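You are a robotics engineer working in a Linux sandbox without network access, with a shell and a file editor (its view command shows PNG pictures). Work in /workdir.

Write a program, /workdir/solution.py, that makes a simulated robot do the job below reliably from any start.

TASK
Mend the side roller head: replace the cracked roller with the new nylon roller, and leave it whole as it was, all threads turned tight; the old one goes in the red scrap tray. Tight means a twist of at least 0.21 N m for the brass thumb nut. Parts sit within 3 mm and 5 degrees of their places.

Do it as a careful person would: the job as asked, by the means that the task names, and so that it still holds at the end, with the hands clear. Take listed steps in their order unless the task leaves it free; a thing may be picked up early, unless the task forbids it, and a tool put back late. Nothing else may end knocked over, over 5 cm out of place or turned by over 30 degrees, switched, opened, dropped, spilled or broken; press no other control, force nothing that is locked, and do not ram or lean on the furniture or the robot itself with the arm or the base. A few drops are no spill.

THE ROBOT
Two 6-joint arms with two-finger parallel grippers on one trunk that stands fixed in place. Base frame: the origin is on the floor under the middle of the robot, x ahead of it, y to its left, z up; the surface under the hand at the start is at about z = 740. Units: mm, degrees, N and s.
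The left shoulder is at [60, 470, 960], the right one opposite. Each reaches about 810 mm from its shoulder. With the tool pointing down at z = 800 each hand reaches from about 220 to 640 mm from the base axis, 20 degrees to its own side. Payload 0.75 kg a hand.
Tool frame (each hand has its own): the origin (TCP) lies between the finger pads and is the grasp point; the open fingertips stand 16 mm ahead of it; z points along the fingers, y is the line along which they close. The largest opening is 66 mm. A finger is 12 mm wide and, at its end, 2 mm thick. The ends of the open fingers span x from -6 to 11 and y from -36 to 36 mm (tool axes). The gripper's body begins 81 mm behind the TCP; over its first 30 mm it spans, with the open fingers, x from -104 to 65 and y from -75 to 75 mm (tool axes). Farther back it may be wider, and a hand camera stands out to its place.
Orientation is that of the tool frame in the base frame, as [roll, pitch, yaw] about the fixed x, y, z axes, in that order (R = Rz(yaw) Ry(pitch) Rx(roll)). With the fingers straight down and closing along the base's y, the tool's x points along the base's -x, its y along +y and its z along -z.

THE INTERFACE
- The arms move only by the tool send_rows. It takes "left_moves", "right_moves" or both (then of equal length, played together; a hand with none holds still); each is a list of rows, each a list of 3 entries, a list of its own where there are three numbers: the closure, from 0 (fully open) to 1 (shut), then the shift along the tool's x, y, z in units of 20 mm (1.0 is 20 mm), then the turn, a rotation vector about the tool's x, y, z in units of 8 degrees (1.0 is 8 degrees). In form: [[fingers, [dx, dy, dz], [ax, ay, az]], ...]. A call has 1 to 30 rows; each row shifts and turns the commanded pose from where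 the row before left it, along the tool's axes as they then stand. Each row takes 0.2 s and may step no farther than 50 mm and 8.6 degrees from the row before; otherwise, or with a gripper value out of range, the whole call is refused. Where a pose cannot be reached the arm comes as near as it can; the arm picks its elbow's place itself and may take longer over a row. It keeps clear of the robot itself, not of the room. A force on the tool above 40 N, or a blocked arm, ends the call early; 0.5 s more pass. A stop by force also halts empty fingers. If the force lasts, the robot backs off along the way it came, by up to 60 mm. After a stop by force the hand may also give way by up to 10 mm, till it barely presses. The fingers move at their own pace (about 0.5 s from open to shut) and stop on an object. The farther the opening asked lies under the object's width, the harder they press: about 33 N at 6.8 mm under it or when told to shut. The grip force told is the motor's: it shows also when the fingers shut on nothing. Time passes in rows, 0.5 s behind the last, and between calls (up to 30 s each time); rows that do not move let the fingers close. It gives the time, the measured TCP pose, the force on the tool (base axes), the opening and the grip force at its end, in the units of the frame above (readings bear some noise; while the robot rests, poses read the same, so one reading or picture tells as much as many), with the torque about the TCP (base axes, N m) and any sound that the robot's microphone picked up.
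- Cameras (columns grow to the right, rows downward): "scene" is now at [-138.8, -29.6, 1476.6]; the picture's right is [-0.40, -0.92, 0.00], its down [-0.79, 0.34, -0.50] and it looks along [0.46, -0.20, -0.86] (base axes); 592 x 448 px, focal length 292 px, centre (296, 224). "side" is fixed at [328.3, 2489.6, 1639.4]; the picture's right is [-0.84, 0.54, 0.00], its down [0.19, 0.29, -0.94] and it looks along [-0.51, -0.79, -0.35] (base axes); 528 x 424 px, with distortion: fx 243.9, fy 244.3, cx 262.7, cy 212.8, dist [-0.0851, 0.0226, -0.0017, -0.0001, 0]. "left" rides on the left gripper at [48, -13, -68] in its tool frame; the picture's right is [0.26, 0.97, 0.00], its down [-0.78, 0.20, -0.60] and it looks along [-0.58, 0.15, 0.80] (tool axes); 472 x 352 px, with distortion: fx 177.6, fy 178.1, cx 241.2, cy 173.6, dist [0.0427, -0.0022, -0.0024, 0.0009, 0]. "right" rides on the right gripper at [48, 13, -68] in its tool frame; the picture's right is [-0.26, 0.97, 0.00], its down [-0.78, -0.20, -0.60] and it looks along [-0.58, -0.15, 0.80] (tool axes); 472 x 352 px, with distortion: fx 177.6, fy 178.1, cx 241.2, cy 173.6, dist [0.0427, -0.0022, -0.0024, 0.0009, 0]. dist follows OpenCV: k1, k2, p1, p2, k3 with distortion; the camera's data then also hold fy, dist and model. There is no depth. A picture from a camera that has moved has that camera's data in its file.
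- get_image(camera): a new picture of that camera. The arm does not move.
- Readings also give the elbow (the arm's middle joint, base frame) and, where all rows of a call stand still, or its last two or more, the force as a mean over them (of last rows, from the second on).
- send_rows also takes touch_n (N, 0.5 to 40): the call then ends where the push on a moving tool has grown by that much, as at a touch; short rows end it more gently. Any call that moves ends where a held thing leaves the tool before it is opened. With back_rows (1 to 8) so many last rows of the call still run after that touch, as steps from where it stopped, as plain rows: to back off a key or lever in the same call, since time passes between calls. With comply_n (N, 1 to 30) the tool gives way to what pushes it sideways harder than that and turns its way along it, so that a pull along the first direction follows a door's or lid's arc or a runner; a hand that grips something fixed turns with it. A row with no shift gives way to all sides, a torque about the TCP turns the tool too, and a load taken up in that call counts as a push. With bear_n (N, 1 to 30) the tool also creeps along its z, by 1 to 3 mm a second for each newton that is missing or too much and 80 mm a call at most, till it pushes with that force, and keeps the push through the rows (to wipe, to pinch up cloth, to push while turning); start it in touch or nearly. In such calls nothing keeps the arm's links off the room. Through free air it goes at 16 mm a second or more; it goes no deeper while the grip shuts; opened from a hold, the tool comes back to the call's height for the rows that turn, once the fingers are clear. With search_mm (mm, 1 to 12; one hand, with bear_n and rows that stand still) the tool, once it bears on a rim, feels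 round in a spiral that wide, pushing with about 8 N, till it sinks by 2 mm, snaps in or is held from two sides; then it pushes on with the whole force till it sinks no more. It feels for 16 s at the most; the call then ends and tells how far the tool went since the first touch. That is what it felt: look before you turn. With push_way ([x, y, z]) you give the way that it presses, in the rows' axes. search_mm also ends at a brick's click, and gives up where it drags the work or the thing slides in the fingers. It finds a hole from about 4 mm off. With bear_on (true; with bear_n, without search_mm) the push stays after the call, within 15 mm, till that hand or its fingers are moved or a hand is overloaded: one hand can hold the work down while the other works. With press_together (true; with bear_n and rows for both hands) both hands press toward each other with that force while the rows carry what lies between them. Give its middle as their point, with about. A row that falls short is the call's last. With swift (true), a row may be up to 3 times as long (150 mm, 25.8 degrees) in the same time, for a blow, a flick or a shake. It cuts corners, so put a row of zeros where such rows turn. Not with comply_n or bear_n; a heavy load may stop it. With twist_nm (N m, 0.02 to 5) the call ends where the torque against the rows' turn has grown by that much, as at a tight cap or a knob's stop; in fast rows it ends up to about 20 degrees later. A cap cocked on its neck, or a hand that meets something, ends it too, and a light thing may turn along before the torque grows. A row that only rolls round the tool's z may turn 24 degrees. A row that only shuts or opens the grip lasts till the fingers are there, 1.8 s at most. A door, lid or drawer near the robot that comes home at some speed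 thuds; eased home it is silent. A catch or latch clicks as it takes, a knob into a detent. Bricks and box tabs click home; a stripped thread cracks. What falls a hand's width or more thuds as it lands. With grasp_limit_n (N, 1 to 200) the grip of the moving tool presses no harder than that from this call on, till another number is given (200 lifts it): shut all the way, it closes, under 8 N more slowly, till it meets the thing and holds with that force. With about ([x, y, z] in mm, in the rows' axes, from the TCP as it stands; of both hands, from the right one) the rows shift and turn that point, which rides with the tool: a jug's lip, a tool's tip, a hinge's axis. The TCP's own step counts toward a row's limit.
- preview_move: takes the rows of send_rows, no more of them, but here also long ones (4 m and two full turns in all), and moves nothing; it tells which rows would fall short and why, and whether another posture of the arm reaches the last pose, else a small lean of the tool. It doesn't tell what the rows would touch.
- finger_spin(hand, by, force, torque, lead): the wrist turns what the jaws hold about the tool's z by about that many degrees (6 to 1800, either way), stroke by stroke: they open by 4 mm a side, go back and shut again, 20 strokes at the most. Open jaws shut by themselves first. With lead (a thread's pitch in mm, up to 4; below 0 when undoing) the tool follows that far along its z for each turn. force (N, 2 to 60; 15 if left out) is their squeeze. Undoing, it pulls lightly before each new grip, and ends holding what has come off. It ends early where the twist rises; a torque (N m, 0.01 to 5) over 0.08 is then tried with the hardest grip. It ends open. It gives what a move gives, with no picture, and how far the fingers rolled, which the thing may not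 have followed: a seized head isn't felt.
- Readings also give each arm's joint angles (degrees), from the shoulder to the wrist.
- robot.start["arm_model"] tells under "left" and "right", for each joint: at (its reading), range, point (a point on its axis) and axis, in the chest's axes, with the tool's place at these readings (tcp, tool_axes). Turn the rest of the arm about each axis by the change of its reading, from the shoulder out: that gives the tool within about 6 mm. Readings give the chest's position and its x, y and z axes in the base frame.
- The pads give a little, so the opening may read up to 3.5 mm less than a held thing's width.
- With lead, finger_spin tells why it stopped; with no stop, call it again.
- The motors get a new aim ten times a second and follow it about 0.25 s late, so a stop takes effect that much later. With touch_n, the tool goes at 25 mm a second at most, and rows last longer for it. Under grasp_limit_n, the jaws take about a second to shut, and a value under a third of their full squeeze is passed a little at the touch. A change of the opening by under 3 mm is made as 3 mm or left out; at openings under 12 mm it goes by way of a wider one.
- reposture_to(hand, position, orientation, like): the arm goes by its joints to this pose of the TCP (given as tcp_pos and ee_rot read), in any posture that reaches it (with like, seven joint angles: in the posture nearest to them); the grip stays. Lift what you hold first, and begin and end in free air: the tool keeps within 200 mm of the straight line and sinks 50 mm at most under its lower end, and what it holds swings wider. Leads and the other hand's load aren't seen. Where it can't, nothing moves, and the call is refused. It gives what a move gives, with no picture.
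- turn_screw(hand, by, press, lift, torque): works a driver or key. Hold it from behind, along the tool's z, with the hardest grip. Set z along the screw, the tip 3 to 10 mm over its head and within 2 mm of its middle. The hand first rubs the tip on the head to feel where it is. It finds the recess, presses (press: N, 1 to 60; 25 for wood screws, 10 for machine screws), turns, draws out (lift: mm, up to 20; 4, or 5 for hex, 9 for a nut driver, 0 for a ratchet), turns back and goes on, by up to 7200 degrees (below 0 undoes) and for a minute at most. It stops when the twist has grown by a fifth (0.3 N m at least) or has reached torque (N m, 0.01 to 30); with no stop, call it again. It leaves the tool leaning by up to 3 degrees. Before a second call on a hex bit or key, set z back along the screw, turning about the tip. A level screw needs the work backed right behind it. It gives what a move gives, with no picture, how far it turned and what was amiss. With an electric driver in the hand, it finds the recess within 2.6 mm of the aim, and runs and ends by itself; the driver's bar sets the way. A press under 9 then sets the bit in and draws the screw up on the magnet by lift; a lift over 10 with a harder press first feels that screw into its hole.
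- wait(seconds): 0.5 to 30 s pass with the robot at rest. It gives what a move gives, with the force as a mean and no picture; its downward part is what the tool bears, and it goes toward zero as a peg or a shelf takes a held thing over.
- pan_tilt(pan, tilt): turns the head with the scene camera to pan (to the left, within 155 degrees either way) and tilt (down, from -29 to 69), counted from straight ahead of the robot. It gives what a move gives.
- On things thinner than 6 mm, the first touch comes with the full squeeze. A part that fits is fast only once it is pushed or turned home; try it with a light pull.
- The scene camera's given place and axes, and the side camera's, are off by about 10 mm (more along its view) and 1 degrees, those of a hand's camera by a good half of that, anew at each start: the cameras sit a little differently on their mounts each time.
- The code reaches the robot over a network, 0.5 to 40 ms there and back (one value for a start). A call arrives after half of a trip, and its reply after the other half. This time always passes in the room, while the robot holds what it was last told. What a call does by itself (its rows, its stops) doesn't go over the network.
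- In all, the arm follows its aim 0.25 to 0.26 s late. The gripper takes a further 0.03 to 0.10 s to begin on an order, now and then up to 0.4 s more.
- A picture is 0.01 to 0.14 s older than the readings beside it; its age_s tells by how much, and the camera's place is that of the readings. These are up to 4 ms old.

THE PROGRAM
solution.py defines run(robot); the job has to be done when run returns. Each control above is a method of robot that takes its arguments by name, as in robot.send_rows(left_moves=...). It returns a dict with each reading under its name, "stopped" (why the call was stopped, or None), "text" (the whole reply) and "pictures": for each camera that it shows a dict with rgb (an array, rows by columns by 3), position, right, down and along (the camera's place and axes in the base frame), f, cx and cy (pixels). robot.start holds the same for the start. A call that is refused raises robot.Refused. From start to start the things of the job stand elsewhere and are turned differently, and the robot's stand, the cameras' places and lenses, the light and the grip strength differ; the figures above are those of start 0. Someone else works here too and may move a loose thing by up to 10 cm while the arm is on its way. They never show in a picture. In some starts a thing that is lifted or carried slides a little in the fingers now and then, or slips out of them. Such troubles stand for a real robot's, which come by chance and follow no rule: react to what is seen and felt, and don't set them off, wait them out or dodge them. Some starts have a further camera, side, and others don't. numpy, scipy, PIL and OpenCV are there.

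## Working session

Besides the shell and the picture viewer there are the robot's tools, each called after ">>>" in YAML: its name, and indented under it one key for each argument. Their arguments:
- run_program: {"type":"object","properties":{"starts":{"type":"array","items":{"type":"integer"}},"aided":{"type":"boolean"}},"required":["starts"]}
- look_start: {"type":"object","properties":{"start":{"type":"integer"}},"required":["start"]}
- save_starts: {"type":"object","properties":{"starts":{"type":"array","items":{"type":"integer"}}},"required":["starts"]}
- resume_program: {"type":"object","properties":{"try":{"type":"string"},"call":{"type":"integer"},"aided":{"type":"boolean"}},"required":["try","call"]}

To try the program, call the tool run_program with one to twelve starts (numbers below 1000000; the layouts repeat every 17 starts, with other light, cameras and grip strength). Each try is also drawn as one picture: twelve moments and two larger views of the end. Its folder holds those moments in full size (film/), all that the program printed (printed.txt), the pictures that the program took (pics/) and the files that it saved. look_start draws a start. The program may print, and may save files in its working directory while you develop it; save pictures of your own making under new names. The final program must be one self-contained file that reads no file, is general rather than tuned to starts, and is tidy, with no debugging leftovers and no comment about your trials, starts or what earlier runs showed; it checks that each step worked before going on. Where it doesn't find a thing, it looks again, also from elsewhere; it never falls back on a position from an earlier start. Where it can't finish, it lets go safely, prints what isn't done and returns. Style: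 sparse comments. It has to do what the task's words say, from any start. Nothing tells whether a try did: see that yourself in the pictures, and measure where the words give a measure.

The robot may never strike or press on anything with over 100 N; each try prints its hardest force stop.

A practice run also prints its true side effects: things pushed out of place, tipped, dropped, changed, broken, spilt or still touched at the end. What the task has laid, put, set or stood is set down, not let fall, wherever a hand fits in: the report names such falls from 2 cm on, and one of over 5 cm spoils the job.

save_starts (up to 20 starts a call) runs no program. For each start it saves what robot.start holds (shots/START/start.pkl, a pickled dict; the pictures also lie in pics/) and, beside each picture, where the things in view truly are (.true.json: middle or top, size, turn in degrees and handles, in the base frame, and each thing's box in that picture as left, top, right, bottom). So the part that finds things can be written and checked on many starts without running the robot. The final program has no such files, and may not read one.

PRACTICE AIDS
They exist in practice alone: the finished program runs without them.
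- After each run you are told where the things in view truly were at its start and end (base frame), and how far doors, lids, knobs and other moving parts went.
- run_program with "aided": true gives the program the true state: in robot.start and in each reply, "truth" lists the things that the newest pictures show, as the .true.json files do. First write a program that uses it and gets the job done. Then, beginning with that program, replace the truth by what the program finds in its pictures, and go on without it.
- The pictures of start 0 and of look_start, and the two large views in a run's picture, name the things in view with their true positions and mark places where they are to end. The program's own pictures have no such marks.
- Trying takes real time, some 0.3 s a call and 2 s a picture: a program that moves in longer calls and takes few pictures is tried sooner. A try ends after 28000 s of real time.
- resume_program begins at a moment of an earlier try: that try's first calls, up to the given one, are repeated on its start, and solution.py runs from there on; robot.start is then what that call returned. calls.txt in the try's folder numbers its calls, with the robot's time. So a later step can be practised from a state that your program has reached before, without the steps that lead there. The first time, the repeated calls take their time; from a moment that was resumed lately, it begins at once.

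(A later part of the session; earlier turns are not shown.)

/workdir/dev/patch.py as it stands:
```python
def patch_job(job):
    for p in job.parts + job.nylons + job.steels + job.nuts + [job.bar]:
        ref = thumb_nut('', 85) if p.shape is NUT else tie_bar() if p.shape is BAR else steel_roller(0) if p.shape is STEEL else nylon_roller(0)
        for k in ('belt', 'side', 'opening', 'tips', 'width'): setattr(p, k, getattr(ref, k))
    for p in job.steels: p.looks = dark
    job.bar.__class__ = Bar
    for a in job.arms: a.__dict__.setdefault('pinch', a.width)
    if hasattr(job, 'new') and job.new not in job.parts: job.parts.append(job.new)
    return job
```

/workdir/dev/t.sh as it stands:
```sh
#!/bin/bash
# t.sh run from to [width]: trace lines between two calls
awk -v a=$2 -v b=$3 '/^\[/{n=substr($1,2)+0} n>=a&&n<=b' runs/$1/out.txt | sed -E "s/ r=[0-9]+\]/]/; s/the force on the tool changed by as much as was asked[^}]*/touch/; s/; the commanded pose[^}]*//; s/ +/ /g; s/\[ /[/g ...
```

```bash
cd /workdir; ls runs | tail -3; dev/t.sh 044_start102 0 999 210 | grep -v observe | head -50;  dev/t.sh 045_start106 0 30 210 | head -30; tail -2 runs/045_start106/out.txt
```

```text
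043_start111
044_start102
045_start106
[0 t=662] borrowing 042_start102/job8.pkl
[0 t=662] ===== refit the steel roller
[0 t=662] FAILED TRY: resumed
[0 t=662] ===== checkpoint 8_0 call 0
[4 t=666] free_hand -> None
[6 t=669] spot R steel roller [-269.6 -64. 18.7] fit_any_way -> True [-258.5 -50.8 20.2] tilt77 TRUE [-255. -67. 24.]t72 part q0.58 n116 x[0.9 -0.7 1.5 -0.1 -1.5 7.8] | part q0.45 n128 x[0.2 -10.1 -6.2 -0.3 0.4
[6 t=669] any_grip steel roller -> None 
[6 t=669] any_hold steel roller -> (R (0 7.81 45)) 
[9 t=676] spot R steel roller [-258.5 -50.8 20.2] fit_part -> True [-257.3 -51. 15.4] tilt77 TRUE [-255. -67. 24.]t72 part q0.61 n190 x[1.1 0.2 -4.8 0. -1.8 -4.]
[11 t=679] close_in R steel roller <lambda> array -> True tcp[-249.1 -63.4 23.3] w65.6 F[0.5, 0.2, 1.1] tw0.00
[15 t=687] shove steel roller -> None
[17 t=691] spot R steel roller [-213.9 -15.8 15.4] fit_any_way -> True [-222.2 -8.5 16.9] tilt72 TRUE [-219. -25. 23.]t72 part q0.70 n169 x[-6.3 -7.5 2.8 0.4 -5. 0.9] | part q0.70 n169 x[-6.3 -7.5 2.8 0.4 -5. 0
[17 t=691] any_grip steel roller -> None 
[17 t=691] any_hold steel roller -> (L (0 4.66 9)) 
[21 t=703] spot L steel roller [-222.2 -8.5 16.9] fit_part -> True [-225.5 -9.4 15.3] tilt72 TRUE [-225. -25. 23.]t72 part q0.59 n189 x[0.8 -3.2 -1.4 0.2 -0.5 0.3]
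[23 t=706] close_in L steel roller <lambda> array -> True tcp[-223.2 -23.2 27.4] w65.6 F[-0.9, 0.7, 2.1] tw-0.04
[27 t=714] shove steel roller -> None
[30 t=724] spot R steel roller [-170.8 -9.9 15.3] fit_any_way -> True [-172.6 -3.5 16.6] tilt72 TRUE [-171. -20. 23.]t72 part q0.68 n169 x[-4.6 -1.8 1.3 0.1 -5. -2.8] | part q0.67 n168 x[-6.5 -1.7 0.6 0.2 -0.6 
[30 t=724] any_grip steel roller -> (L (-21.48 -9)) 
[34 t=735] spot L steel roller [-172.6 -3.5 16.6] fit_part -> True [-172.7 -4.4 15.6] tilt72 TRUE [-176. -21. 23.]t72 part q0.66 n131 x[1. -0.3 -0.9 0. -0.2 -0.6]
[36 t=738] close_in L steel roller <lambda> array -> True tcp[-171.7 -27. 34.5] w66.0 F[-0.8, 0.2, 1.1] tw-0.01
[37 t=739] clasp L steel roller -> True tcp[-172. -27.3 33.9] w44.2 load[-172.5 -4.4 15.6] tilt[71.8 1.8] F[0.6, 2.6, 5.2] tw-0.02
[39 t=740] pick_up L steel roller (-21.48 -9) -> True tcp[-174.6 -22.2 47.] w44.2 load[-175. 0.6 29.2] tilt[72.5 1.2] F[1.4, -1.0, -5.2] tw0.01
[43 t=748] NOTE {'stopped in row 6 (left hand)': "touch} 
[43 t=748] lower L [-138.7 83.9 5.6] 4 -> 1.18 tcp[-138.3 81. 35.1] w44.2 load[-137.3 79.5 6.8] tilt[15.7 -5.5] F[0.2, -1.7, 2.5] tw-0.01
[44 t=750] let_go L [-137.3 79.5 6.8] -> None tcp[-138.7 82. 34.8] w66.0 F[-0.6, -1.0, -0.8] tw0.02
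[45 t=751] set_down L [-138.7 83.9 5.6] -> True tcp[-138.9 82.9 76.7] w66.0 F[2.1, -2.6, -2.3] tw-0.01
[48 t=760] spot R steel roller [-137.3 79.5 6.8] fit_any_way -> True [-137.2 78.3 0.1] tilt0 TRUE [-136. 75. 15.]t0 part q0.81 n166 x[2.9 -0.5 -6.2 0.1 -0.4 0.] | part q0.58 n146 x[3.6 0. -7.3 -0.2 0.2 0.] | pa
[48 t=760] make_handy R steel roller 5 -> (0 5) tcp[-145.7 48.4 96.5] w65.8 F[0.0, 1.9, 1.6] tw-0.01
[51 t=765] spot R steel roller [-137.2 78.3 0.1] fit_part -> True [-137.8 78.2 0.2] tilt0 TRUE [-136. 75. 15.]t0 part q0.87 n150 x[-0.2 0.6 0.1 0.3 0. -0.]
[53 t=768] close_in R steel roller <lambda> array -> True tcp[-138.9 76.5 23.4] w65.8 F[-1.7, -2.6, 0.6] tw0.02
[54 t=769] clasp R steel roller -> True tcp[-138.9 77.5 22.1] w43.4 load[-138.4 78.5 0.2] tilt[0. 0.] F[-2.0, -4.7, 1.4] tw-0.02
[56 t=770] pick_up R steel roller (0 5) -> True tcp[-143.1 73.7 36.5] w43.4 load[-142.6 75.3 14.5] tilt[-1.2 0.8] F[1.1, 1.9, -4.8] tw-0.03
[65 t=780] glide [-1.5 -1.9 127.2] 4 -> True tcp[-1.9 -2.1 129.1] w43.4 load[-0.2 -0.5 107.] tilt[-0.9 -0.5] F[2.3, 3.0, -1.7] tw-0.02
[66 t=783] NOTE {'stopped in row 8 (right hand)': "touch} 
[67 t=784] NOTE {'stopped in row 2 (right hand)': "touch} 
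[67 t=784] lower R [0. 0. 64.] -> 20.45 tcp[-1.8 -1.6 106.6] w43.2 load[-0.3 0.1 84.4] tilt[-0.4 -0.] F[1.5, 2.1, -1.3] tw0.02
[68 t=802] NOTE {'the right tool went since the first touch': [1.7, 1.7, -2.3]} tcp[-0.1 -0.1 83.6] w42.0 load[1.8 2.7 61.5] tilt[2.2 -1.] F[16.6, 19.8, -0.8] tw0.00
[69 t=804] NOTE {'stopped in row 2 (right hand)': "touch} 
[69 t=804] lower R [0. 0. 64.] -> -2.72 tcp[-1.8 -1.9 83.4] w42.0 load[0. 0.6 61.3] tilt[1.4 -0.7] F[1.0, 1.7, 5.9] tw-0.01
[69 t=804] slip_on R steel roller 64.00 -> None tcp[-1.8 -1.9 83.4] w42.0 load[0. 0.6 61.3] tilt[1.4 -0.7] F[1.0, 1.7, 5.9] tw-0.01
[70 t=805] let_go R [0. 0. 64.] True -> None tcp[-1.4 -1.5 81.8] w66.0 F[1.8, 2.1, -0.5] tw-0.00
[73 t=809] pose_on_post R view steel roller -> [-0. 0. 63.8] tilt0.4 part q0.72 n170 x[-0. 0. -0.2 -0.3 0.2 -0.] | part q0.72 n172 x[-0.1 -0.1 -6. -0.3 0.2 0.] | part q0.29 n178 x[0.1 0. 0.3 0.1 -0. 0.]
[73 t=809] ===== checkpoint 9 call 73
[0 t=331] borrowing 042_start106/job5.pkl
[0 t=331] ===== take off the steel roller
[0 t=331] FAILED TRY: resumed
[0 t=331] ===== checkpoint 5_0 call 0
[3 t=334] observe R -> view head q0.81 n170 x[0.5 0.8 0.7 0.2 -0.1 -0.] | part q0.76 n137 x[0.8 1.8 0.5 3.1 4.2 -0.] | part q0.75 n137 x[0.1 5.8 -8.4 2.8 4.2 0.]
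[5 t=338] NOTE {'stopped in row 8 (right hand)': "touch} 
[5 t=338] lower R [-155. -40. 0.] 4 -> -0.78 tcp[-158.4 -39.2 31.8] w45.2 load[-153.9 -41.3 -0.8] tilt[-0.4 -0.7] F[0.8, 1.0, 2.5] tw-0.04
[6 t=340] let_go R [-153.9 -41.3 -0.8] -> None tcp[-157.4 -39.1 32.1] w66.1 F[0.4, 1.2, 0.3] tw-0.01
[7 t=341] set_down R [-155. -40. 0.] -> True tcp[-159.1 -42.3 70.9] w66.1 F[0.3, -0.3, -3.0] tw-0.00
[7 t=341] free_hand -> None
[9 t=344] observe R -> view head q0.71 n762 x[0.1 -0.6 0.1 -0.1 -0. 0.]
[9 t=344] spot R steel roller [-153.9 -41.3 -0.8] fit_any_way -> True [-153.6 -40.1 -0.5] tilt0 TRUE [-154. -40. 15.]t0 part q0.80 n164 x[-1.4 0.3 0.3 -0.5 0.6 0.] | part q0.80 n164 x[-1.3 0.4 0.3 0.1 0.4 0.] |
[9 t=344] make_handy R steel roller -> (0 0) tcp[-167.2 -63.2 100.4] w66.1 F[0.0, 0.2, 0.7] tw-0.03
[9 t=344] ===== checkpoint 6 call 9
[9 t=344] ===== put the cracked roller in the scrap tray
[11 t=349] observe R -> view head q0.72 n542 x[0.2 -0.3 -0.8 -0.1 0. -0.]
[11 t=349] find_tray R -> None [15.2 -275.4 0.]
[14 t=354] observe R -> view head q0.75 n782 x[0.3 -0.6 -0.4 -0. -0. 0.1]
[16 t=355] observe R -> view head q0.70 n667 x[-0.1 0.3 -0.2 0. 0. 0.]
[21 t=361] glide [-0.7 -0.8 66.9] -> True tcp[-2.2 -1.9 62.7] w66.1 F[1.0, 0.7, 1.1] tw-0.01
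[21 t=361] reach_for R cracked roller [-0.7 -0.8 66.9] -> None tcp[-2.2 -1.9 62.7] w66.1 F[1.0, 0.7, 1.1] tw-0.01
[22 t=363] clasp R cracked roller -> True tcp[-1.8 -2. 63.7] w41.5 load[-0.1 0.1 24.] tilt[0.1 0.1] F[-1.4, -0.9, 5.4] tw0.04
[24 t=367] observe R -> view part q0.87 n118 x[-0.2 -0.2 -0.4 -0.5 1.6 -0.] | head q0.80 n425 x[-0.2 -0.2 0.1 -0. 0. 0.]
[24 t=367] draw_off R cracked roller -> None tcp[-2.2 -3.3 150.8] w40.6 load[-0.8 -1.5 110.7] tilt[0.9 -0.3] F[1.3, 0.2, -2.6] tw0.03
[26 t=371] observe R -> view(free) part q0.85 n118 x[0.1 0.1 -0. 0. -0.2 -0.] | head q0.58 n64 x[-0.5 0.1 0. 0. 0. 0.] | head q0.56 n64 x[-0.3 1.1 -0.8 0. 0.1 -0.1]
[26 t=371] colours_around R view(free) [15.2 -275.4 4.] -> array n77 red1.00
[28 t=375] NOTE {'stopped in row 8 (right hand)': "touch} 
[28 t=375] lower R [15.2 -275.4 4.] 4 -> 0.12 tcp[15.7 -276.7 44.3] w40.6 load[17.8 -276.1 4.1] tilt[0. -0.5] F[-0.7, -0.6, 0.7] tw-0.03
[29 t=376] let_go R [17.8 -276.1 4.1] -> None tcp[15.9 -277.2 44.5] w65.5 F[-1.1, -0.6, -0.2] tw-0.02
[30 t=377] set_down R [15.2 -275.4 4.] red -> True tcp[13.2 -277.6 84.7] w65.5 F[0.5, 0.5, -2.1] tw0.03
[90 t=481 r=371] pose_on_post R view steel roller -> [-0.2  0.  63.8] tilt0.5 part q0.69 n170 x[-0.2  0.  -0.2 -0.5  0.2 -0. ] | part q0.69 n170 x[-0.3 -0.1 -6.  -0.5  0.2  0. ] | part q0.22 n177 x[-0.2  0.1  0.4  0.  -0.2 -0. ]
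[90 t=481 r=371] ===== checkpoint 9 call 90
```

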